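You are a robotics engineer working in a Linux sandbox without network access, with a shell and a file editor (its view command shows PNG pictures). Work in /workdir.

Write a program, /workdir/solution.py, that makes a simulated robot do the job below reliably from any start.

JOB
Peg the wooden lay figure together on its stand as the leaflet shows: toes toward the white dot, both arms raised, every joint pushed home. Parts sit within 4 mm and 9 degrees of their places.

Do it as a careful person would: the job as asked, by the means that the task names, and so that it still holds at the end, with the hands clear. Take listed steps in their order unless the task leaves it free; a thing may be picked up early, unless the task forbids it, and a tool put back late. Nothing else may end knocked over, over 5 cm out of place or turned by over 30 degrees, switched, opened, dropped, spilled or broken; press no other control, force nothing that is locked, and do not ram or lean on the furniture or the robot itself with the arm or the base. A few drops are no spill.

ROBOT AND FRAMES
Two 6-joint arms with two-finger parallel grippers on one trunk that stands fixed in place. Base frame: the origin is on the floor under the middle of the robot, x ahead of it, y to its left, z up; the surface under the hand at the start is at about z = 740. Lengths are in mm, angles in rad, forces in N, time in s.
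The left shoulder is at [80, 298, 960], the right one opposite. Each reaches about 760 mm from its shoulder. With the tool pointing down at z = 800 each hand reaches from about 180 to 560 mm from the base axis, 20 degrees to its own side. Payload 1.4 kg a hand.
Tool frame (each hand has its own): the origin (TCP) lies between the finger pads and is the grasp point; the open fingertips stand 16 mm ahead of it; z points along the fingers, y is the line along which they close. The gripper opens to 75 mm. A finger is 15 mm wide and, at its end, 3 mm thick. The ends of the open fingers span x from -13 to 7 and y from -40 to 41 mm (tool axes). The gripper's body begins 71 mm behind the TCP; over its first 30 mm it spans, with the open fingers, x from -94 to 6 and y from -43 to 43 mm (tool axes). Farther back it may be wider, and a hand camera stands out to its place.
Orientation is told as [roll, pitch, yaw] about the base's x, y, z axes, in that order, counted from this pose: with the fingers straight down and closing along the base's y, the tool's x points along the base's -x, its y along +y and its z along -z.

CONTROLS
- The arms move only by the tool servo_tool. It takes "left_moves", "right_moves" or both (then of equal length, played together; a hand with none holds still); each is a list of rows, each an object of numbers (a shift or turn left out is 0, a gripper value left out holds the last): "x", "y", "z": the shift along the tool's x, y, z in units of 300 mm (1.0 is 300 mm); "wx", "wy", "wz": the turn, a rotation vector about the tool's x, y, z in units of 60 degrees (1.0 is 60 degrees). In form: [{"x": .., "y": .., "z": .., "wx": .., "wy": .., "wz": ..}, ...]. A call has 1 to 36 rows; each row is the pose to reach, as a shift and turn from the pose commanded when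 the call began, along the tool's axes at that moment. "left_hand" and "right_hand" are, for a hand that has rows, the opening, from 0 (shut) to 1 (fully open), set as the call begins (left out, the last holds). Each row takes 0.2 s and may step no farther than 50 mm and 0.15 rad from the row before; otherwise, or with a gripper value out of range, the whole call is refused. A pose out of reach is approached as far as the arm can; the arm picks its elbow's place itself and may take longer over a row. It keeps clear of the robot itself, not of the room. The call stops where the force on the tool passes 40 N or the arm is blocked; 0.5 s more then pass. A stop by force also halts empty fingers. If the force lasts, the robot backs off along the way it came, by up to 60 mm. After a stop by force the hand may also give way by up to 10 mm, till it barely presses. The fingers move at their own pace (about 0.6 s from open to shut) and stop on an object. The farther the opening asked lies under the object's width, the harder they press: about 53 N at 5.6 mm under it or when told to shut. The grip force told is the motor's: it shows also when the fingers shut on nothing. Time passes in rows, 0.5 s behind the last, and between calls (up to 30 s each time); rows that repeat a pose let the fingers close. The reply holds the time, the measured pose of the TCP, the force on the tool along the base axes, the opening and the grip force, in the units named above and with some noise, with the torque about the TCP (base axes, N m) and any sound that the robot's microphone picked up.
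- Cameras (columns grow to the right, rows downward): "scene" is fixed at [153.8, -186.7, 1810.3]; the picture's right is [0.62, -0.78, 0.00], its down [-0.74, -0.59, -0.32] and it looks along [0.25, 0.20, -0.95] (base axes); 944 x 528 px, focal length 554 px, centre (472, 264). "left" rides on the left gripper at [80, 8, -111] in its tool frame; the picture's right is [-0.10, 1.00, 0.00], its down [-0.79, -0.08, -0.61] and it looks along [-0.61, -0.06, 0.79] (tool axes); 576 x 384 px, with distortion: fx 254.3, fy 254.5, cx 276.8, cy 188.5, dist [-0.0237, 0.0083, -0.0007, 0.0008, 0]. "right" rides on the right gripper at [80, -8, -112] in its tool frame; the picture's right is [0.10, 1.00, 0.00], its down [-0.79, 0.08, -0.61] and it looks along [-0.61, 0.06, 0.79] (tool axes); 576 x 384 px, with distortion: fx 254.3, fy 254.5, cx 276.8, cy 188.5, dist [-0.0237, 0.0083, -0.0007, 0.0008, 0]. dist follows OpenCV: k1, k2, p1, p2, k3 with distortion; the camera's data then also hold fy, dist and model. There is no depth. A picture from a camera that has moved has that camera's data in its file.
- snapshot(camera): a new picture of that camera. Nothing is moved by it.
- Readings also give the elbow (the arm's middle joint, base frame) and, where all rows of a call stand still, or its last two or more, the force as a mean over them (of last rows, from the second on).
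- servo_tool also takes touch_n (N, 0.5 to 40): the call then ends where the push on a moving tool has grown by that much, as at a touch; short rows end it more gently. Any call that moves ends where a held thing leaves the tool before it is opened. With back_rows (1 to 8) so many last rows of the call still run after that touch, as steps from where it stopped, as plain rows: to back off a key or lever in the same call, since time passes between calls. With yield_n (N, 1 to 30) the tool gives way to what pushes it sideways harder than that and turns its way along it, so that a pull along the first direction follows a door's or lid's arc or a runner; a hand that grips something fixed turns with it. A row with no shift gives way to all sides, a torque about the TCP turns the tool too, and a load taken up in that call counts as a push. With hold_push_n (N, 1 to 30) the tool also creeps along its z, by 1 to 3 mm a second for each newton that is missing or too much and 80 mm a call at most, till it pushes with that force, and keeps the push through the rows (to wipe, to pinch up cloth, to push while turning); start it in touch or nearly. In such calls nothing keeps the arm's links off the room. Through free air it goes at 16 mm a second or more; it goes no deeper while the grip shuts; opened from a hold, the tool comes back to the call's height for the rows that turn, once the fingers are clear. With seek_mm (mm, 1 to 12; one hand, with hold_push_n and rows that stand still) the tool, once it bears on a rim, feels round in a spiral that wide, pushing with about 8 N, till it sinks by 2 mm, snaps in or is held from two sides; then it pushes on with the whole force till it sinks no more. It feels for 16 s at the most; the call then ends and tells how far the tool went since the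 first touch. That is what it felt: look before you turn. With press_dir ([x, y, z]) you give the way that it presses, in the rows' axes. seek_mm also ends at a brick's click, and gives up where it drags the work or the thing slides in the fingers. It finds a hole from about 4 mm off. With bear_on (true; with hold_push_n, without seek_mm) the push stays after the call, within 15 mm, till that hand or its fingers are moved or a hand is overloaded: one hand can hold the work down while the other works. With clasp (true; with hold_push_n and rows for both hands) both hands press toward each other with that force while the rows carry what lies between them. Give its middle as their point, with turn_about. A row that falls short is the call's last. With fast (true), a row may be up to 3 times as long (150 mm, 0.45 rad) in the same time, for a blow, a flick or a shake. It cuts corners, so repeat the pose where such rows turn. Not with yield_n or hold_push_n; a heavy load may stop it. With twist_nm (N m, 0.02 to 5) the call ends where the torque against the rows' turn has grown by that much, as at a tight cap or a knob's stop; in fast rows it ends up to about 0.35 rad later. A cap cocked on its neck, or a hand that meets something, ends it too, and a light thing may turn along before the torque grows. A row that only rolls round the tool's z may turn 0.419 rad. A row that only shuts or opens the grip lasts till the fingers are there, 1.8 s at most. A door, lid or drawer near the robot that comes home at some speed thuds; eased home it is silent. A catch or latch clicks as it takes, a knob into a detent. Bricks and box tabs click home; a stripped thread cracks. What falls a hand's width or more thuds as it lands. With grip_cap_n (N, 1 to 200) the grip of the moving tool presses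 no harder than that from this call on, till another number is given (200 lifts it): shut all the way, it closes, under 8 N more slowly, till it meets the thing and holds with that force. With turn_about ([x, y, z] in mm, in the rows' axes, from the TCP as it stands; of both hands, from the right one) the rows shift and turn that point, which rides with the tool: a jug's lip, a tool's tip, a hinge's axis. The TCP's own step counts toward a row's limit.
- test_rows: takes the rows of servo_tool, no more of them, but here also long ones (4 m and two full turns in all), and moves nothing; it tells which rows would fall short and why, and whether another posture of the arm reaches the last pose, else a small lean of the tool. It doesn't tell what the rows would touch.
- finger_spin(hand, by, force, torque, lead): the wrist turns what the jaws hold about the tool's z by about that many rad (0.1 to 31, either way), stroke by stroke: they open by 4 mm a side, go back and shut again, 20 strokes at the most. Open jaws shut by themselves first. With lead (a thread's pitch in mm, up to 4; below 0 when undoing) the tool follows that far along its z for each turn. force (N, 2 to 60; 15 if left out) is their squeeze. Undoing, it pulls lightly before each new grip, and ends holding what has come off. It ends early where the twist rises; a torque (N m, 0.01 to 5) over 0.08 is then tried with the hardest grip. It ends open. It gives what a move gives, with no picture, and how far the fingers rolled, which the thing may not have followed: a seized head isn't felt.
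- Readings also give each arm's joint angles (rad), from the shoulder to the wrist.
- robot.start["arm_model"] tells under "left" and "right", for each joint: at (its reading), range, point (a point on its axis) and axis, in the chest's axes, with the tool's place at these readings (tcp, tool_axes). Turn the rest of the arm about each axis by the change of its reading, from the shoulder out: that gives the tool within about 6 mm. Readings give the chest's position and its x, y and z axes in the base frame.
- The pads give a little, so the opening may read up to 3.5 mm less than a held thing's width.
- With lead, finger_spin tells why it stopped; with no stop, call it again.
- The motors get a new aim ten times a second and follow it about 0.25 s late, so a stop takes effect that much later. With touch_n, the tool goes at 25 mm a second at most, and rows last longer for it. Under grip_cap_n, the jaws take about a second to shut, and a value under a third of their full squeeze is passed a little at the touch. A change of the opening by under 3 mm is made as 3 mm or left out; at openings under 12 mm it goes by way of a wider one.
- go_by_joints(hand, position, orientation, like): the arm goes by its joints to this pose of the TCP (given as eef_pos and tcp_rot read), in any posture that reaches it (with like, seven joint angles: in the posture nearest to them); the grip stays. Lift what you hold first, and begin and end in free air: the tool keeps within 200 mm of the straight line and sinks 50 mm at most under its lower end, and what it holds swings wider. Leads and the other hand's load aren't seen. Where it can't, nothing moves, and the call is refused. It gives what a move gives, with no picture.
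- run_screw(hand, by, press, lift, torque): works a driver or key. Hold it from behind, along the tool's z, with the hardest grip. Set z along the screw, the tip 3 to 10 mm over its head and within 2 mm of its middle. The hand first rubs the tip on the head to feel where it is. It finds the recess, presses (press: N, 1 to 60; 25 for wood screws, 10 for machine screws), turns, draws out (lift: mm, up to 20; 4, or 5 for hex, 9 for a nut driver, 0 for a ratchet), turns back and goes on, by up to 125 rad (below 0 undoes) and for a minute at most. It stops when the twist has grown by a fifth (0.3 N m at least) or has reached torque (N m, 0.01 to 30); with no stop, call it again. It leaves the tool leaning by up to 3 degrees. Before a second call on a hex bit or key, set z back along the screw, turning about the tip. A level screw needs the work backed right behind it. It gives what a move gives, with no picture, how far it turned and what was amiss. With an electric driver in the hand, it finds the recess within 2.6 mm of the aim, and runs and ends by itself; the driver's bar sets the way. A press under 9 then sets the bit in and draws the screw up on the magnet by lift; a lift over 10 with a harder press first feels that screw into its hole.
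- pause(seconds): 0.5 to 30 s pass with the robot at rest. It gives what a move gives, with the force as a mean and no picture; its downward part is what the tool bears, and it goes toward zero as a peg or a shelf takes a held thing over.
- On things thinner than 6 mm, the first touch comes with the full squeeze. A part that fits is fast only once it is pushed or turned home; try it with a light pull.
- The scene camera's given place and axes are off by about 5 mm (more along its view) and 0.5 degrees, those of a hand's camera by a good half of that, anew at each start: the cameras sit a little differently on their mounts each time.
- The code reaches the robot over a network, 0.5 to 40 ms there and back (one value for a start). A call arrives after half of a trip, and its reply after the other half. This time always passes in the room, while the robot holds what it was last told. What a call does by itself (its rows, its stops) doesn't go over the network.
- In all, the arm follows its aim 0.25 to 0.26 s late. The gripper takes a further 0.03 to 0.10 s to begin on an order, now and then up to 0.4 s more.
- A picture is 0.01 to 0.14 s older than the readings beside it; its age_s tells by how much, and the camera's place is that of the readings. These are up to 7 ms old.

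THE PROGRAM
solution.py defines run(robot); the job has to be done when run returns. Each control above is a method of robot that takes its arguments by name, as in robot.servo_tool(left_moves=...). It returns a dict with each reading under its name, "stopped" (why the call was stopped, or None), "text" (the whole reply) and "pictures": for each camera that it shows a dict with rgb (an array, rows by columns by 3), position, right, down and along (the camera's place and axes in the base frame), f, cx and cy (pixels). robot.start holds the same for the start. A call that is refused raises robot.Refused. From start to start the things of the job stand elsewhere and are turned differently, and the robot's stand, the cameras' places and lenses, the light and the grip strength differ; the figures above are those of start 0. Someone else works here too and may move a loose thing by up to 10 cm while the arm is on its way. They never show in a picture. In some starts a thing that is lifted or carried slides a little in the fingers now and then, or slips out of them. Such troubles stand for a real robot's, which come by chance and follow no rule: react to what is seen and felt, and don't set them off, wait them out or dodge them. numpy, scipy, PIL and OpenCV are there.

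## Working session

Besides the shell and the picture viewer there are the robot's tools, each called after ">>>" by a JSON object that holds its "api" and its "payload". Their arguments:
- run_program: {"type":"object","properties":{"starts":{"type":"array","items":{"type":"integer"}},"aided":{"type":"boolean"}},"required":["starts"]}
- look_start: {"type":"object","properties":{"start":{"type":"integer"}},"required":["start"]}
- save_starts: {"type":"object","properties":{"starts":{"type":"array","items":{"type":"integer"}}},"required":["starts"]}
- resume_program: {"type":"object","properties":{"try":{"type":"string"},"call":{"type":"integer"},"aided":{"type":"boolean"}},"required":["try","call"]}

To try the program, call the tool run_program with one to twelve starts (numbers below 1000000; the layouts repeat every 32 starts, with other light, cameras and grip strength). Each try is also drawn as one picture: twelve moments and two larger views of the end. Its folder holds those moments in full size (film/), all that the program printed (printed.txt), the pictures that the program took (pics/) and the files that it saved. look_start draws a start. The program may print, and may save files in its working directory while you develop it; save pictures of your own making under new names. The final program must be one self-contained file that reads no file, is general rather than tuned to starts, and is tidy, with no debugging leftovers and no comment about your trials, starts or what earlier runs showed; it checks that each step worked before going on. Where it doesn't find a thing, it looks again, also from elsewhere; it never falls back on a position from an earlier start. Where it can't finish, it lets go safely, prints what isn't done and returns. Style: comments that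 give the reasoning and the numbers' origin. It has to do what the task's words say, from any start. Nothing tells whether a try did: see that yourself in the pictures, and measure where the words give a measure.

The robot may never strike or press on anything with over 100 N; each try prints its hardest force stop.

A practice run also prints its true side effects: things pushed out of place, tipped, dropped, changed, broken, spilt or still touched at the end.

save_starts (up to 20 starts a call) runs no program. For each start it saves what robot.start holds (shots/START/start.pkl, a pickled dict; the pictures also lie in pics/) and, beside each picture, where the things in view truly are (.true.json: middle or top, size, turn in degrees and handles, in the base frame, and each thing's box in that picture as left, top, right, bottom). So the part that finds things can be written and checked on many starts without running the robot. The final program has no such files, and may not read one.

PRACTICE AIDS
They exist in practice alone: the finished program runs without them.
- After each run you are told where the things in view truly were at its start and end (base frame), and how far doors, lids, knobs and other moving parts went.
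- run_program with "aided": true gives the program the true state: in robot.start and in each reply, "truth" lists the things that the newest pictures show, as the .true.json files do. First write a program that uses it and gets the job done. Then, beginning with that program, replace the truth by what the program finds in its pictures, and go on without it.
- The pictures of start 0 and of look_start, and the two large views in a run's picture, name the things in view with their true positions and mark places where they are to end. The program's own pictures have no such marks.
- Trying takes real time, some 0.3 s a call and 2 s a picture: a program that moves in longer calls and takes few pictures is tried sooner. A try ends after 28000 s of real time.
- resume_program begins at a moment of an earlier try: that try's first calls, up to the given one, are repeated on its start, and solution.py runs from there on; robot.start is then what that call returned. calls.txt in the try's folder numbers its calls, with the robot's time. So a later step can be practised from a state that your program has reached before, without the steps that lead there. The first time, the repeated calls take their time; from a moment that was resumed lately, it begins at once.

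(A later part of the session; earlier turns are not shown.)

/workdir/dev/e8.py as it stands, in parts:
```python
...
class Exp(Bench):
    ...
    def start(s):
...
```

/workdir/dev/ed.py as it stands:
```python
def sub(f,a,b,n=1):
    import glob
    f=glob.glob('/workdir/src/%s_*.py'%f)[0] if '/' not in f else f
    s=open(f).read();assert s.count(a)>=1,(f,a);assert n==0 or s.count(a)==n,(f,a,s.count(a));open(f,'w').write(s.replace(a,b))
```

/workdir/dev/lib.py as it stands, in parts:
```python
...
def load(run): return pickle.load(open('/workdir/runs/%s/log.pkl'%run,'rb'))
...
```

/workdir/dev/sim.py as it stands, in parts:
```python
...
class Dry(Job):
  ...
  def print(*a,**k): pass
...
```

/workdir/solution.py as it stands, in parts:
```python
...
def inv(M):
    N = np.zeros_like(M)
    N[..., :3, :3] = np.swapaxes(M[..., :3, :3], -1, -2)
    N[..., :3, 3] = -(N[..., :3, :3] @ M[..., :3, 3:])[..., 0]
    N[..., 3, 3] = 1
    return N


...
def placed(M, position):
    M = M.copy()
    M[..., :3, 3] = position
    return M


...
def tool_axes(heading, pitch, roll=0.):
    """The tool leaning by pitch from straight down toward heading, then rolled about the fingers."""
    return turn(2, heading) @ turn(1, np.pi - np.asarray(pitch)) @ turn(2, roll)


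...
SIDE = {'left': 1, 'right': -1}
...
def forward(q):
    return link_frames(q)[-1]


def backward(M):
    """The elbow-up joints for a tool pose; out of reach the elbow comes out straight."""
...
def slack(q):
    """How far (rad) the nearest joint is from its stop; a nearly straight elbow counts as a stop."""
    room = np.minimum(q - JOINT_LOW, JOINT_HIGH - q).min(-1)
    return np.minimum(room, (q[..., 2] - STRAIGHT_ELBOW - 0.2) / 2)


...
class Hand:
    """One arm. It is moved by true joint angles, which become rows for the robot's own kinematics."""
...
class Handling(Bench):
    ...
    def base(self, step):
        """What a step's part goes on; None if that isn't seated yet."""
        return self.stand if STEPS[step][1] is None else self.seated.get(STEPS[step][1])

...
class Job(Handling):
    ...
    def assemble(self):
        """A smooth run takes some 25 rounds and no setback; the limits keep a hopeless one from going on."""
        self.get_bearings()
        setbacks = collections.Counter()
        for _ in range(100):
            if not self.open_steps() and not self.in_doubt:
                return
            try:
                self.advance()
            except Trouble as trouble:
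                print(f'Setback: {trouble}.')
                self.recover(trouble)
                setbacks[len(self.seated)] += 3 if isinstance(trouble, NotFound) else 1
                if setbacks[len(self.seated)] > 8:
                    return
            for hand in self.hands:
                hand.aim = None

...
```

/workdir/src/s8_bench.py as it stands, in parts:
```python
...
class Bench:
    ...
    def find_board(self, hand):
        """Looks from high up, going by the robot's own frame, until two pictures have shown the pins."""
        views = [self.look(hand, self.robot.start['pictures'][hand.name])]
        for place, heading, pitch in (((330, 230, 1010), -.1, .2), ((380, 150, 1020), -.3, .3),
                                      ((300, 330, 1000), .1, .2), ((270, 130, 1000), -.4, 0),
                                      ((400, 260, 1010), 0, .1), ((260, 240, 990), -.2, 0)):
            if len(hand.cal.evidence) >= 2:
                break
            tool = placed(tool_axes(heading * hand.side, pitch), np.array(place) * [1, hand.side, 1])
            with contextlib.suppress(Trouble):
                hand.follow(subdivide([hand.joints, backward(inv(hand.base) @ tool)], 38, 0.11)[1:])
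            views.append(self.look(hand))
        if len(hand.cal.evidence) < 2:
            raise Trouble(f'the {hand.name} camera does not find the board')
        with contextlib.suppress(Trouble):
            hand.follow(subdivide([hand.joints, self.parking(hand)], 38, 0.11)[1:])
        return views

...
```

```bash
cd /workdir && cp -r src dev/src_old9 && python3 - <<'E'
exec(open('dev/ed.py').read())
sub('s8','''        """Looks from high up, going by the robot's own frame, until two pictures have shown the pins."""''',
'''        """Looks from high up, going by the robot's own frame, until two pictures have shown the pins.
        The last looks are from lower down, for a blurred camera, but still 150 mm above the mat."""''')
sub('s8','''((400, 260, 1010), 0, .1), ((260, 240, 990), -.2, 0)):''','''((400, 260, 1010), 0, .1), ((260, 240, 990), -.2, 0),
                                      ((300, 250, 930), -.1, .2), ((320, 300, 920), 0, .1)):''') if False else None
E
grep -n "260, 240, 990" src/s8_bench.py; cat dev/ed.py; grep -n "Refused" src/*.py; python3 - <<'E'
import glob,json,numpy as np
xs=[]
for f in sorted(glob.glob('/workdir/shots/*/pics/000_scene.true.json')):
    t=json.load(open(f))
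    t=t if isinstance(t,list) else t.get('things',t)
    for th in t:
        if 'stand' in str(th.get('name','')): xs.append(th.get('middle',th.get('top'))); break
xs=np.array(xs); print(len(xs), xs.min(0), xs.max(0))
E
```

```text
136:                                      ((400, 260, 1010), 0, .1), ((260, 240, 990), -.2, 0)):
def sub(f,a,b,n=1):
    import glob
    f=glob.glob('/workdir/src/%s_*.py'%f)[0] if '/' not in f else f
    s=open(f).read();assert s.count(a)>=1,(f,a);assert n==0 or s.count(a)==n,(f,a,s.count(a));open(f,'w').write(s.replace(a,b))
src/s6_hand.py:221:        except self.robot.Refused:Traceback (most recent call last):
  File "<stdin>", line 8, in <module>
    return umr_minimum(a, axis, None, out, keepdims, initial, where)
ValueError: zero-size array to reduction operation minimum which has no identity
```

```bash
cd /workdir && sed -n 130,148p src/s8_bench.py && diff -r src dev/src_old9; ls shots | head -50 | tr '\n' ' '; ls shots/64/pics; python3 -c "
import json;t=json.load(open('shots/64/pics/000_scene.true.json'));print(str(t)[:900])"
```

```text
    def find_board(self, hand):
        """Looks from high up, going by the robot's own frame, until two pictures have shown the pins.
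        The last looks are from lower down, for a blurred camera, but still 150 mm above the mat."""
        views = [self.look(hand, self.robot.start['pictures'][hand.name])]
        for place, heading, pitch in (((330, 230, 1010), -.1, .2), ((380, 150, 1020), -.3, .3),
                                      ((300, 330, 1000), .1, .2), ((270, 130, 1000), -.4, 0),
                                      ((400, 260, 1010), 0, .1), ((260, 240, 990), -.2, 0)):
            if len(hand.cal.evidence) >= 2:
                break
            tool = placed(tool_axes(heading * hand.side, pitch), np.array(place) * [1, hand.side, 1])
            with contextlib.suppress(Trouble):
                hand.follow(subdivide([hand.joints, backward(inv(hand.base) @ tool)], 38, 0.11)[1:])
            views.append(self.look(hand))
        if len(hand.cal.evidence) < 2:
            raise Trouble(f'the {hand.name} camera does not find the board')
        with contextlib.suppress(Trouble):
            hand.follow(subdivide([hand.joints, self.parking(hand)], 38, 0.11)[1:])
        return views

diff -r src/s8_bench.py dev/src_old9/s8_bench.py
131,132c131
<         """Looks from high up, going by the robot's own frame, until two pictures have shown the pins.
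<         The last looks are from lower down, for a blurred camera, but still 150 mm above the mat."""
---
>         """Looks from high up, going by the robot's own frame, until two pictures have shown the pins."""
0 1 10 100 101 102 103 104 105 106 107 11 12 13 14 15 2 3 4 5 6 64 65 66 67 68 69 7 70 71 72 73 74 75 76 77 78 79 8 80 81 82 83 84 85 86 87 88 89 9 000_left.json
000_left.png
000_left.true.json
000_right.json
000_right.png
000_right.true.json
000_scene.json
000_scene.png
000_scene.true.json
{'time_s': 0.0, 'things': [{'name': 'figure foot', 'centre': [470.0, 405.0, 767.0], 'size': [21.0, 48.0, 33.0], 'yaw': -90.0, 'tilt': 0, 'foot_top_z': [751.0, 784.0], 'box': [392, 326, 409, 341]}, {'name': 'figure foot', 'centre': [410.0, 1.0, 767.0], 'size': [21.0, 48.0, 33.0], 'yaw': 33.0, 'tilt': 0, 'foot_top_z': [751.0, 784.0], 'box': [473, 277, 481, 288]}, {'name': 'figure shin', 'centre': [635.0, 268.0, 777.0], 'size': [22.0, 22.0, 74.0], 'yaw': 5.0, 'tilt': 0, 'foot_top_z': [740.0, 814.0], 'box': [369, 287, 377, 311]}, {'name': 'figure shin', 'centre': [350.0, 65.0, 788.0], 'size': [22.0, 22.0, 74.0], 'yaw': -87.0, 'tilt': 0, 'foot_top_z': [751.0, 825.0], 'box': [484, 274, 491, 297]}, {'name': 'figure thigh', 'centre': [551.0, 342.0, 790.0], 'size': [26.0, 26.0, 78.0], 'yaw': -38.0, 'tilt': 0, 'foot_top_z': [751.0, 829.0], 'box': [380, 298, 390, 324]}, {'name': 'figure thigh', 'ce
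```

```bash
cd /workdir && python3 - <<'E'
import glob,json,numpy as np,collections
names=collections.defaultdict(list)
for f in sorted(glob.glob('/workdir/shots/*/pics/000_*.true.json')):
    for th in json.load(open(f))['things']:
        names[th['name']].append(th.get('centre',th.get('top',[0,0,0]))+th.get('size',[0,0,0]))
for n,v in names.items():
    v=np.array(v); print(n,len(v),v.min(0),v.max(0))
E
sed -n 170,250p src/s6_hand.py
```

```text
figure foot 336 [ 226. -416.  756.   21.   48.   33.] [707. 429. 767.  21.  48.  33.]
figure shin 336 [ 313. -419.  751.   22.   22.   74.] [674. 459. 788.  22.  22.  74.]
figure thigh 336 [ 285. -401.  752.   26.   26.   78.] [702. 451. 790.  26.  26.  78.]
figure pelvis 168 [ 201. -194.  769.   67.   36.   48.] [436. 430. 775.  67.  36.  48.]
figure waist ball 168 [ 270. -364.  757.   31.   31.   34.] [678.  93. 768.  31.  31.  34.]
figure torso 168 [316. 114. 759.  80.  40.  70.] [710. 450. 786.  80.  40.  70.]
figure neck 168 [275.  23. 754.  18.  18.  29.] [685. 422. 765.  18.  18.  29.]
figure head 168 [ 332. -409.  773.   33.   33.   44.] [614.  47. 773.  33.  33.  44.]
figure arm 336 [ 263. -395.  755.   74.   22.   29.] [696. 414. 766.  74.  22.  29.]
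figure forearm 336 [ 215. -438.  768.   17.   17.   56.] [704. 453. 779.  17.  17.  56.]
figure hand 168 [291.  57. 746.  22.  14.  36.] [682. 482. 769.  22.  14.  36.]

    def balls(self, joints):
        frames = link_frames(joints)
        balls = [(frames[k], b) for k, b in LINK_BALLS.items()]
        balls.append((frames[6], CAMERA_BALL[None] * [1, self.side, 1, 1]))
        return (np.concatenate([carry(self.cal.root @ F, b[:, :3]) for F, b in balls], -2),
                np.concatenate([b[:, 3] for _, b in balls]))

    def bulk(self, joints=None):
        """The whole arm and its load as balls, for the other arm to keep away from."""
        joints = self.joints if joints is None else joints
        centres, radii = self.balls(joints)
        jaws = jaw_points(self.width)
        at_tool = np.r_[np.c_[jaws, np.full(len(jaws), 8.)], self.load]
        return np.r_[np.c_[centres, radii], moved_balls(self.cal.tool(joints), at_tool)]

    def skid(self, point):
        """How far (mm) a point of the tool slips sideways for each mm that an obstacle holds it up."""
        J = self.cal.root[:3, :3] @ jacobian(self.joints, carry(inv(self.cal.root), point))[:3]
        give = J / STIFFNESS @ J[2]
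        return give[:2] / give[2]

    def send(self, commands, opening=None, **options):
        """Plays motor angles, one set to a row; returns the last reply."""
        if opening is not None:
            options[self.name + '_hand'] = float(np.clip(opening / 75, 0, 1))
        commands = subdivide(np.r_[backward(inv(self.base) @ self.command)[None], commands], 48, 0.145)[1:]
        poses = self.base @ forward(commands)
        for first in range(0, len(poses), 36):
            batch = poses[first:first + 36]
            rows = [dict(zip(('x', 'y', 'z', 'wx', 'wy', 'wz'), map(float, v)))
                    for v in gap(self.command, batch) / [300, 300, 300, 60, 60, 60]]
            reply = self.robot.servo_tool(**{self.name + '_moves': rows}, **options)
            self.command = batch[-1]
            # A stop of one arm sets the command of both to where they are.
            for hand in (self, self.other) if 'pose is now the measured' in reply['text'] else ():
                hand.command = hand.told_pose(reply)
            if 'out of reach' in reply['text'] and not reply['stopped']:
                self.command, self.astray = self.told_pose(reply), True
                reply['stopped'] = 'out of reach'
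            if reply['stopped']:
                break
        return reply

    def anchor(self):
        """Rows count from the commanded pose, which is not told after a row fell short. This sets it."""
        self.astray = False
        angles = Rotation.from_matrix(self.command[:3, :3] @ np.diag([-1, 1, -1])).as_euler('xyz')
        try:
            self.note(self.robot.go_by_joints(hand=self.name, position=self.command[:3, 3].tolist(),
                                              orientation=angles.tolist(), like=self.angles))
        except self.robot.Refused:
            self.astray = True

    def plan_motors(self, path):
        """For each step of a path: the command that overcomes friction and play, and the reading to come."""
        reading, joints, commands = self.reading, self.joints, []
        for goal, bend in zip(path, self.cal.bend(path)):
            way = np.clip((goal - joints) / (0.04 * DEG), -1, 1)
            lean = reading[6:] + abs(way) * (np.sign(way) - reading[6:])
            reading, joints = np.r_[goal - bend + self.cal.play * lean, lean], goal
            commands.append(reading[:6] + way * np.where(way > 0, self.friction[1], self.friction[0]))
        return np.array(commands), reading, way

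    def follow(self, rows, opening=None, learn=0.2):
        """Goes through true joint angles, one set to a row, and comes to rest at the last."""
        commands, expected, way = self.plan_motors(rows)
        reply = self.send(np.r_[commands, commands[-1:]], opening)
        if not reply['stopped']:
            self.reading = expected
        self.note(reply)
        if self.held and reply['stopped']:
            # The fingers take a moment to shut on nothing.
            self.note(self.robot.pause(seconds=1.5))
        if self.held and self.empty:
            raise Slipped(f'the {self.held.shape.name} has left the {self.name} hand')
        if reply['stopped']:
            raise Trouble(f'the {self.name} arm {reply["stopped"]}')
        short = (expected[:6] - self.reading[:6]) * way
        if abs(short).max() < DEG:
            self.friction += learn * short * np.array([way < -0.9, way > 0.9])
```

```bash
cd /workdir && python3 - <<'E'
exec(open('dev/ed.py').read())
sub('s8','''((400, 260, 1010), 0, .1), ((260, 240, 990), -.2, 0)):''','''((400, 260, 1010), 0, .1), ((260, 240, 990), -.2, 0),
                                      ((280, 270, 940), -.1, .2), ((290, 330, 930), 0, .1)):''')
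sub('s9z','''    except Trouble as trouble:
        print(f'Giving up: {trouble}.')
''','''    except (Trouble, robot.Refused, np.linalg.LinAlgError) as trouble:
        print(f'Giving up: {trouble}.')
''')
E
cat src/s*.py > solution.py; mkdir -p /tmp/imp; cd /tmp/imp; python3 -c "exec(compile(open('/workdir/solution.py').read(),'solution.py','exec')); print('import ok')"
cd /workdir; python3 - <<'E'
exec(open('/workdir/solution.py').read())
import pickle
st=pickle.load(open('shots/64/start.pkl','rb'))
class R: start=st
for n in SIDE:
    h=Hand(R,n)
    for place, heading, pitch in (((280, 270, 940), -.1, .2), ((290, 330, 930), 0, .1),((260, 240, 990), -.2, 0)):
        tool = placed(tool_axes(heading * h.side, pitch), np.array(place) * [1, h.side, 1])
        q=backward(inv(h.base) @ tool); print(n, slack(q).round(2), (h.base@forward(q))[:3,3].round())
E
env | grep -i -E "omp|blas"; python3 -c "
import threadpoolctl,numpy;print(threadpoolctl.threadpool_info())" 2>&1 | tail -1
```

```text
import ok
left 0.54 [280. 270. 940.]
left 0.5 [290. 330. 930.]
left 0.18 [260. 240. 990.]
right 0.54 [ 280. -270.  940.]
right 0.5 [ 290. -330.  930.]
right 0.18 [ 260. -240.  990.]
ModuleNotFoundError: No module named 'threadpoolctl'
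```

>>> {"api": "run_program", "payload": {"starts": [28,29,30,31,123,131]}}

```text
start 28: the program ran to its end; ended at 935 s after 741 calls; force stops 0; side effects: none; picture: runs/038_start28/film.png
truly, at the start (base frame, mm): figure foot middle [369.0, 405.0, 767.0], turned -18.0 degrees; figure foot middle [447.0, -84.0, 767.0], turned -166.0 degrees; figure shin middle [492.0, 409.0, 788.0], turned -133.0 degrees; figure shin middle [312.0, -231.0, 788.0], turned 108.0 degrees; figure thigh middle [607.0, 214.0, 790.0], turned 103.0 degrees; figure thigh middle [324.0, -174.0, 790.0], turned -25.0 degrees; figure pelvis middle [268.0, 122.0, 770.0], turned 132.0 degrees; figure waist ball middle [337.0, -61.0, 768.0], turned -160.0 degrees; figure torso middle [503.0, 292.0, 786.0], turned -93.0 degrees; figure neck middle [445.0, 213.0, 765.0], turned -89.0 degrees; figure head middle [531.0, -185.0, 773.0], turned 172.0 degrees; figure arm middle [622.0, 323.0, 754.0], turned -152.0 degrees; figure arm middle [388.0, -241.0, 766.0], turned 30.0 degrees; figure forearm middle [536.0, 155.0, 779.0], turned -111.0 degrees; figure forearm middle [361.0, -315.0, 779.0], turned 108.0 degrees; figure hand middle [582.0, 292.0, 769.0], turned -2.0 degrees
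truly, at the end (base frame, mm): figure foot middle [494.0, 49.0, 787.0], turned -89.0 degrees; figure foot middle [494.0, 11.0, 787.0], turned -90.0 degrees; figure shin middle [508.0, 49.0, 829.0], turned -172.0 degrees; figure shin middle [508.0, 11.0, 829.0], turned 129.0 degrees; figure thigh middle [508.0, 50.0, 893.0], turned -14.0 degrees; figure thigh middle [508.0, 11.0, 893.0], turned -25.0 degrees; figure pelvis middle [508.0, 30.0, 944.0], turned 90.0 degrees; figure waist ball middle [508.0, 30.0, 973.0], turned 90.0 degrees; figure torso middle [508.0, 30.0, 1013.0], turned -90.0 degrees; figure neck middle [508.0, 30.0, 1050.0], turned -65.0 degrees; figure head middle [508.0, 30.0, 1075.0], turned 176.0 degrees; figure arm middle [508.0, -28.0, 1032.0], turned -90.0 degrees; figure arm middle [508.0, 89.0, 1032.0], turned 90.0 degrees; figure forearm middle [508.0, 116.0, 1062.0], turned -131.0 degrees; figure forearm middle [508.0, -56.0, 1062.0], turned 49.0 degrees; figure hand middle [508.0, 117.0, 1096.0], turned -88.0 degrees
The figure is complete.

start 29: the program ran to its end; ended at 1544 s after 1077 calls; force stops 0; side effects: none; picture: runs/038_start29/film.png
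truly, at the start (base frame, mm): figure foot middle [452.0, 160.0, 767.0], turned 2.0 degrees; figure foot middle [367.0, -56.0, 767.0], turned 54.0 degrees; figure shin middle [586.0, 351.0, 788.0], turned -35.0 degrees; figure shin middle [439.0, -158.0, 788.0], turned -76.0 degrees; figure thigh middle [386.0, 357.0, 790.0], turned 58.0 degrees; figure thigh middle [387.0, -189.0, 790.0], turned -162.0 degrees; figure pelvis middle [319.0, 42.0, 771.0], turned 48.0 degrees; figure waist ball middle [613.0, -36.0, 768.0], turned -29.0 degrees; figure torso middle [657.0, 388.0, 786.0], turned -70.0 degrees; figure neck middle [421.0, 251.0, 765.0], turned -145.0 degrees; figure head middle [553.0, -295.0, 773.0], turned 27.0 degrees; figure arm middle [472.0, 395.0, 766.0], turned -171.0 degrees; figure arm middle [422.0, 77.0, 766.0], turned -44.0 degrees; figure forearm middle [474.0, 315.0, 779.0], turned 139.0 degrees; figure forearm middle [568.0, -66.0, 779.0], turned -71.0 degrees; figure hand middle [356.0, 434.0, 769.0], turned -5.0 degrees
truly, at the end (base frame, mm): figure foot middle [544.0, 99.0, 787.0], turned -90.0 degrees; figure foot middle [544.0, 61.0, 787.0], turned -90.0 degrees; figure shin middle [558.0, 99.0, 829.0], turned -65.0 degrees; figure shin middle [558.0, 61.0, 829.0], turned 35.0 degrees; figure thigh middle [558.0, 99.0, 893.0], turned -3.0 degrees; figure thigh middle [558.0, 61.0, 893.0], turned -136.0 degrees; figure pelvis middle [558.0, 80.0, 944.0], turned -91.0 degrees; figure waist ball middle [558.0, 80.0, 973.0], turned -1.0 degrees; figure torso middle [558.0, 80.0, 1013.0], turned -90.0 degrees; figure neck middle [558.0, 80.0, 1050.0], turned -136.0 degrees; figure head middle [558.0, 79.0, 1075.0], turned 106.0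 degrees; figure arm middle [558.0, 138.0, 1032.0], turned 90.0 degrees; figure arm middle [558.0, 21.0, 1032.0], turned -90.0 degrees; figure forearm middle [557.0, -6.0, 1062.0], turned 113.0 degrees; figure forearm middle [557.0, 166.0, 1062.0], turned -103.0 degrees; figure hand middle [557.0, -7.0, 1096.0], turned -89.0 degrees
Setback: the arm has left the left hand.
Setback: the hand does not show in its place.
Setback: the hand does not show in its place.
Setback: the hand does not show in its place.
Setback: the fingers closed to 13.3 mm on the hand, not to 22.
The figure is complete.

start 30: the program ran to its end; ended at 1165 s after 912 calls; force stops 0; side effects: none; picture: runs/038_start30/film.png
truly, at the start (base frame, mm): figure foot middle [417.0, 353.0, 767.0], turned -35.0 degrees; figure foot middle [456.0, -258.0, 767.0], turned -92.0 degrees; figure shin middle [667.0, 325.0, 777.0], turned -113.0 degrees; figure shin middle [556.0, -113.0, 788.0], turned 11.0 degrees; figure thigh middle [607.0, 231.0, 790.0], turned -17.0 degrees; figure thigh middle [464.0, -350.0, 790.0], turned 82.0 degrees; figure pelvis middle [347.0, -75.0, 775.0], turned 110.0 degrees; figure waist ball middle [389.0, -222.0, 768.0], turned 51.0 degrees; figure torso middle [696.0, 147.0, 775.0], turned 112.0 degrees; figure neck middle [460.0, 51.0, 765.0], turned 114.0 degrees; figure head middle [699.0, -19.0, 762.0], turned -167.0 degrees; figure arm middle [359.0, 205.0, 766.0], turned 76.0 degrees; figure arm middle [564.0, -349.0, 766.0], turned 79.0 degrees; figure forearm middle [517.0, 305.0, 779.0], turned -81.0 degrees; figure forearm middle [417.0, -9.0, 779.0], turned -106.0 degrees; figure hand middle [465.0, 182.0, 769.0], turned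 29.0 degrees
truly, at the end (base frame, mm): figure foot middle [544.0, -1.0, 787.0], turned -90.0 degrees; figure foot middle [544.0, -38.0, 787.0], turned -91.0 degrees; figure shin middle [558.0, -1.0, 829.0], turned -156.0 degrees; figure shin middle [558.0, -39.0, 829.0], turned 24.0 degrees; figure thigh middle [558.0, 0.0, 893.0], turned -146.0 degrees; figure thigh middle [558.0, -39.0, 893.0], turned -117.0 degrees; figure pelvis middle [558.0, -19.0, 944.0], turned -91.0 degrees; figure waist ball middle [558.0, -19.0, 973.0], turned -91.0 degrees; figure torso middle [558.0, -19.0, 1013.0], turned 89.0 degrees; figure neck middle [558.0, -19.0, 1050.0], turned 160.0 degrees; figure head middle [558.0, -19.0, 1075.0], turned -168.0 degrees; figure arm middle [559.0, 39.0, 1032.0], turned 89.0 degrees; figure arm middle [557.0, -78.0, 1032.0], turned -91.0 degrees; figure forearm middle [559.0, 66.0, 1062.0], turned -65.0 degrees; figure forearm middle [557.0, -105.0, 1062.0], turned -41.0 degrees; figure hand middle [559.0, 67.0, 1096.0], turned 93.0 degrees
The figure is complete.

start 31: the program ran to its end; ended at 1462 s after 1073 calls; force stops 0; side effects: none; picture: runs/038_start31/film.png
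truly, at the start (base frame, mm): figure foot middle [318.0, 276.0, 767.0], turned 58.0 degrees; figure foot middle [309.0, -184.0, 767.0], turned 178.0 degrees; figure shin middle [651.0, 147.0, 777.0], turned 47.0 degrees; figure shin middle [509.0, -123.0, 788.0], turned -150.0 degrees; figure thigh middle [341.0, 328.0, 790.0], turned 71.0 degrees; figure thigh middle [404.0, -209.0, 790.0], turned 142.0 degrees; figure pelvis middle [270.0, 132.0, 770.0], turned 60.0 degrees; figure waist ball middle [423.0, -144.0, 768.0], turned -21.0 degrees; figure torso middle [460.0, 192.0, 786.0], turned 141.0 degrees; figure neck middle [372.0, 211.0, 765.0], turned 119.0 degrees; figure head middle [522.0, -253.0, 773.0], turned 87.0 degrees; figure arm middle [429.0, 400.0, 765.0], turned -112.0 degrees; figure arm middle [323.0, -304.0, 766.0], turned -56.0 degrees; figure forearm middle [349.0, 128.0, 779.0], turned 35.0 degrees; figure forearm middle [417.0, -36.0, 779.0], turned 40.0 degrees; figure hand middle [622.0, 326.0, 758.0], turned 25.0 degrees
truly, at the end (base frame, mm): figure foot middle [494.0, 49.0, 787.0], turned -90.0 degrees; figure foot middle [494.0, 11.0, 787.0], turned -90.0 degrees; figure shin middle [508.0, 49.0, 829.0], turned 11.0 degrees; figure shin middle [508.0, 11.0, 829.0], turned -54.0 degrees; figure thigh middle [508.0, 49.0, 893.0], turned 46.0 degrees; figure thigh middle [508.0, 11.0, 893.0], turned -113.0 degrees; figure pelvis middle [508.0, 30.0, 944.0], turned -90.0 degrees; figure waist ball middle [508.0, 30.0, 973.0], turned 0.0 degrees; figure torso middle [508.0, 30.0, 1013.0], turned 90.0 degrees; figure neck middle [508.0, 30.0, 1050.0], turned 128.0 degrees; figure head middle [508.0, 30.0, 1075.0], turned 167.0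 degrees; figure arm middle [508.0, 89.0, 1032.0], turned 90.0 degrees; figure arm middle [508.0, -28.0, 1032.0], turned -90.0 degrees; figure forearm middle [509.0, 116.0, 1062.0], turned 10.0 degrees; figure forearm middle [507.0, -56.0, 1062.0], turned 3.0 degrees; figure hand middle [509.0, 117.0, 1096.0], turned 83.0 degrees
Setback: the arm does not find its peg.
Setback: the arm does not show in its place.
Setback: the fingers closed to 6.2 mm on the hand, not to 22.
Setback: the fingers closed to 13.0 mm on the hand, not to 22.
The figure is complete.

start 123: the program ran to its end; ended at 1560 s after 1024 calls; force stops 0; side effects: lf hand1 on the floor; picture: runs/038_start123/film.png
truly, at the start (base frame, mm): figure foot middle [675.0, 271.0, 756.0], turned 176.0 degrees; figure foot middle [508.0, -371.0, 767.0], turned 35.0 degrees; figure shin middle [610.0, 312.0, 788.0], turned 16.0 degrees; figure shin middle [557.0, -269.0, 788.0], turned -176.0 degrees; figure thigh middle [467.0, 278.0, 790.0], turned 165.0 degrees; figure thigh middle [455.0, -24.0, 790.0], turned 5.0 degrees; figure pelvis middle [348.0, 204.0, 775.0], turned -11.0 degrees; figure waist ball middle [416.0, -194.0, 768.0], turned -163.0 degrees; figure torso middle [686.0, 183.0, 780.0], turned -6.0 degrees; figure neck middle [464.0, 347.0, 765.0], turned -164.0 degrees; figure head middle [366.0, -347.0, 773.0], turned -138.0 degrees; figure arm middle [357.0, 78.0, 766.0], turned 70.0 degrees; figure arm middle [465.0, -273.0, 766.0], turned -120.0 degrees; figure forearm middle [479.0, 138.0, 779.0], turned 101.0 degrees; figure forearm middle [435.0, -348.0, 779.0], turned 85.0 degrees; figure hand middle [366.0, 308.0, 769.0], turned -56.0 degrees
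truly, at the end (base frame, mm): figure foot middle [544.0, -1.0, 787.0], turned -90.0 degrees; figure foot middle [544.0, -39.0, 787.0], turned -90.0 degrees; figure shin middle [558.0, -1.0, 829.0], turned -8.0 degrees; figure shin middle [558.0, -39.0, 829.0], turned -177.0 degrees; figure thigh middle [559.0, -1.0, 893.0], turned 147.0 degrees; figure thigh middle [558.0, -39.0, 893.0], turned 119.0 degrees; figure pelvis middle [558.0, -20.0, 944.0], turned -91.0 degrees; figure waist ball middle [558.0, -20.0, 973.0], turned -90.0 degrees; figure torso middle [558.0, -20.0, 1013.0], turned -90.0 degrees; figure neck middle [558.0, -20.0, 1050.0], turned 147.0 degrees; figure head middle [558.0, -20.0, 1075.0], turned -150.0 degrees; figure arm middle [557.0, 39.0, 1032.0], turned 90.0 degrees; figure arm middle [559.0, -78.0, 1032.0], turned -90.0 degrees; figure forearm middle [557.0, 66.0, 1062.0], turned 85.0 degrees; figure forearm middle [559.0, -106.0, 1062.0], turned 58.0 degrees; figure hand middle [559.0, -106.0, 1096.0], turned -88.0 degrees
Setback: the hand has left the left hand.
Setback: not to be found: hand.
Setback: not to be found: hand.
Setback: no grasp gets the hand to its place.
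Setback: not to be found: hand.
Not done, or not seen to be home: hand.

start 131: the program ran to its end; ended at 1080 s after 795 calls; force stops 0; side effects: none; picture: runs/038_start131/film.png
truly, at the start (base frame, mm): figure foot middle [458.0, 325.0, 767.0], turned -96.0 degrees; figure foot middle [528.0, -257.0, 767.0], turned -52.0 degrees; figure shin middle [540.0, 418.0, 788.0], turned 160.0 degrees; figure shin middle [525.0, -112.0, 788.0], turned 35.0 degrees; figure thigh middle [597.0, 451.0, 790.0], turned -55.0 degrees; figure thigh middle [435.0, 98.0, 790.0], turned 26.0 degrees; figure pelvis middle [340.0, -114.0, 775.0], turned 158.0 degrees; figure waist ball middle [452.0, -55.0, 768.0], turned -151.0 degrees; figure torso middle [605.0, 324.0, 786.0], turned 165.0 degrees; figure neck middle [597.0, 257.0, 765.0], turned -114.0 degrees; figure head middle [520.0, -20.0, 773.0], turned -176.0 degrees; figure arm middle [696.0, 208.0, 755.0], turned 61.0 degrees; figure arm middle [429.0, -3.0, 766.0], turned -9.0 degrees; figure forearm middle [547.0, 190.0, 779.0], turned 149.0 degrees; figure forearm middle [583.0, -263.0, 779.0], turned 148.0 degrees; figure hand middle [395.0, 423.0, 769.0], turned -119.0 degrees
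truly, at the end (base frame, mm): figure foot middle [544.0, 100.0, 787.0], turned -90.0 degrees; figure foot middle [544.0, 61.0, 787.0], turned -90.0 degrees; figure shin middle [558.0, 100.0, 829.0], turned 129.0 degrees; figure shin middle [558.0, 61.0, 829.0], turned 121.0 degrees; figure thigh middle [558.0, 100.0, 893.0], turned -118.0 degrees; figure thigh middle [558.0, 61.0, 893.0], turned 99.0 degrees; figure pelvis middle [558.0, 80.0, 944.0], turned -91.0 degrees; figure waist ball middle [558.0, 80.0, 973.0], turned -90.0 degrees; figure torso middle [559.0, 80.0, 1013.0], turned 90.0 degrees; figure neck middle [559.0, 81.0, 1050.0], turned -120.0 degrees; figure head middle [559.0, 81.0, 1075.0], turned 13.0 degrees; figure arm middle [559.0, 139.0, 1032.0], turned 90.0 degrees; figure arm middle [558.0, 22.0, 1032.0], turned -90.0 degrees; figure forearm middle [559.0, 166.0, 1062.0], turned -156.0 degrees; figure forearm middle [558.0, -6.0, 1062.0], turned 158.0 degrees; figure hand middle [559.0, 167.0, 1096.0], turned -89.0 degrees
Setback: the pelvis has left the left hand.
Setback: the left arm does not reach.
Setback: the right arm does not reach.
The figure is complete.
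```

```bash
cd /workdir && ls runs | tail -22 | tr '\n' ' '; ls runs/038_start123 runs/038_start123/film; ls runs/038_start123/pics | wc -l; head -5 runs/038_start123/calls.txt | cut -c1-300; cat runs/038_start123/printed.txt | tail
```

```text
032_start45 032_start46 032_start47 033_start16 033_start17 033_start18 033_start19 033_start20 033_start21 034_start17 035_start22 035_start23 035_start24 035_start25 035_start26 035_start27 038_start123 038_start131 038_start28 038_start29 038_start30 038_start31 runs/038_start123:
calls.txt
film
film.png
pics
printed.txt
solution.py

runs/038_start123/film:
00_0s.png
01_38s.png
02_118s.png
03_174s.png
04_263s.png
05_372s.png
06_513s.png
07_707s.png
08_993s.png
09_1164s.png
10_1367s.png
11_1560s.png
996
1 1.3 s servo_tool
2 1.4 s snapshot
3 3.5 s servo_tool
4 5.6 s servo_tool
5 5.6 s snapshot
Setback: the hand has left the left hand.
Setback: not to be found: hand.
Setback: not to be found: hand.
Setback: no grasp gets the hand to its place.
Setback: not to be found: hand.
Not done, or not seen to be home: hand.
```

View /workdir/runs/038_start123/film.png

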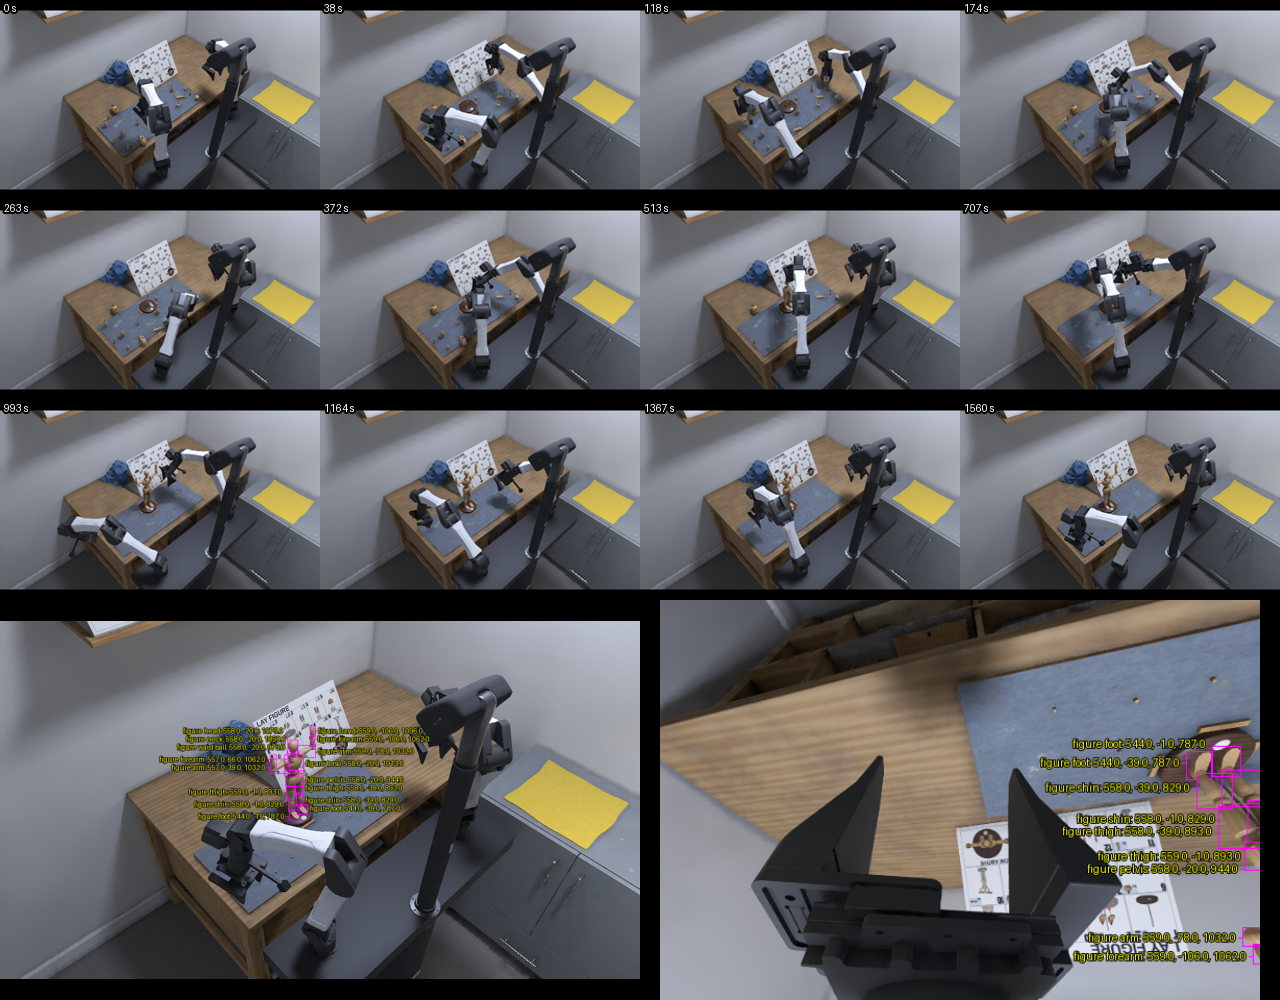

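```bash
cd /workdir && grep -n -v -E "servo_tool|snapshot" runs/038_start123/calls.txt | tail -20; ls runs/038_start123/pics | tail -5; ls runs/038_start123/pics | head -8; cat runs/038_start123/pics/$(ls runs/038_start123/pics | grep json | tail -1) | head -c 700
```

```text
634:634 858.4 s pause
995_right.png
997_right.json
997_right.png
999_right.json
999_right.png
000_left.json
000_left.png
000_right.json
000_right.png
000_scene.json
000_scene.png
002_left.json
002_left.png
{"position": [301.6, -271.4, 941.8], "right": [-0.1956, 0.9793, -0.0517], "down": [0.2516, 0.1011, 0.9625], "along": [0.9479, 0.1752, -0.2661], "f": 254.3, "cx": 276.8, "cy": 188.5, "fy": 254.5, "dist": [-0.0237, 0.0083, -0.0007, 0.0008, 0], "model": "radial", "age_s": 0.106}
```

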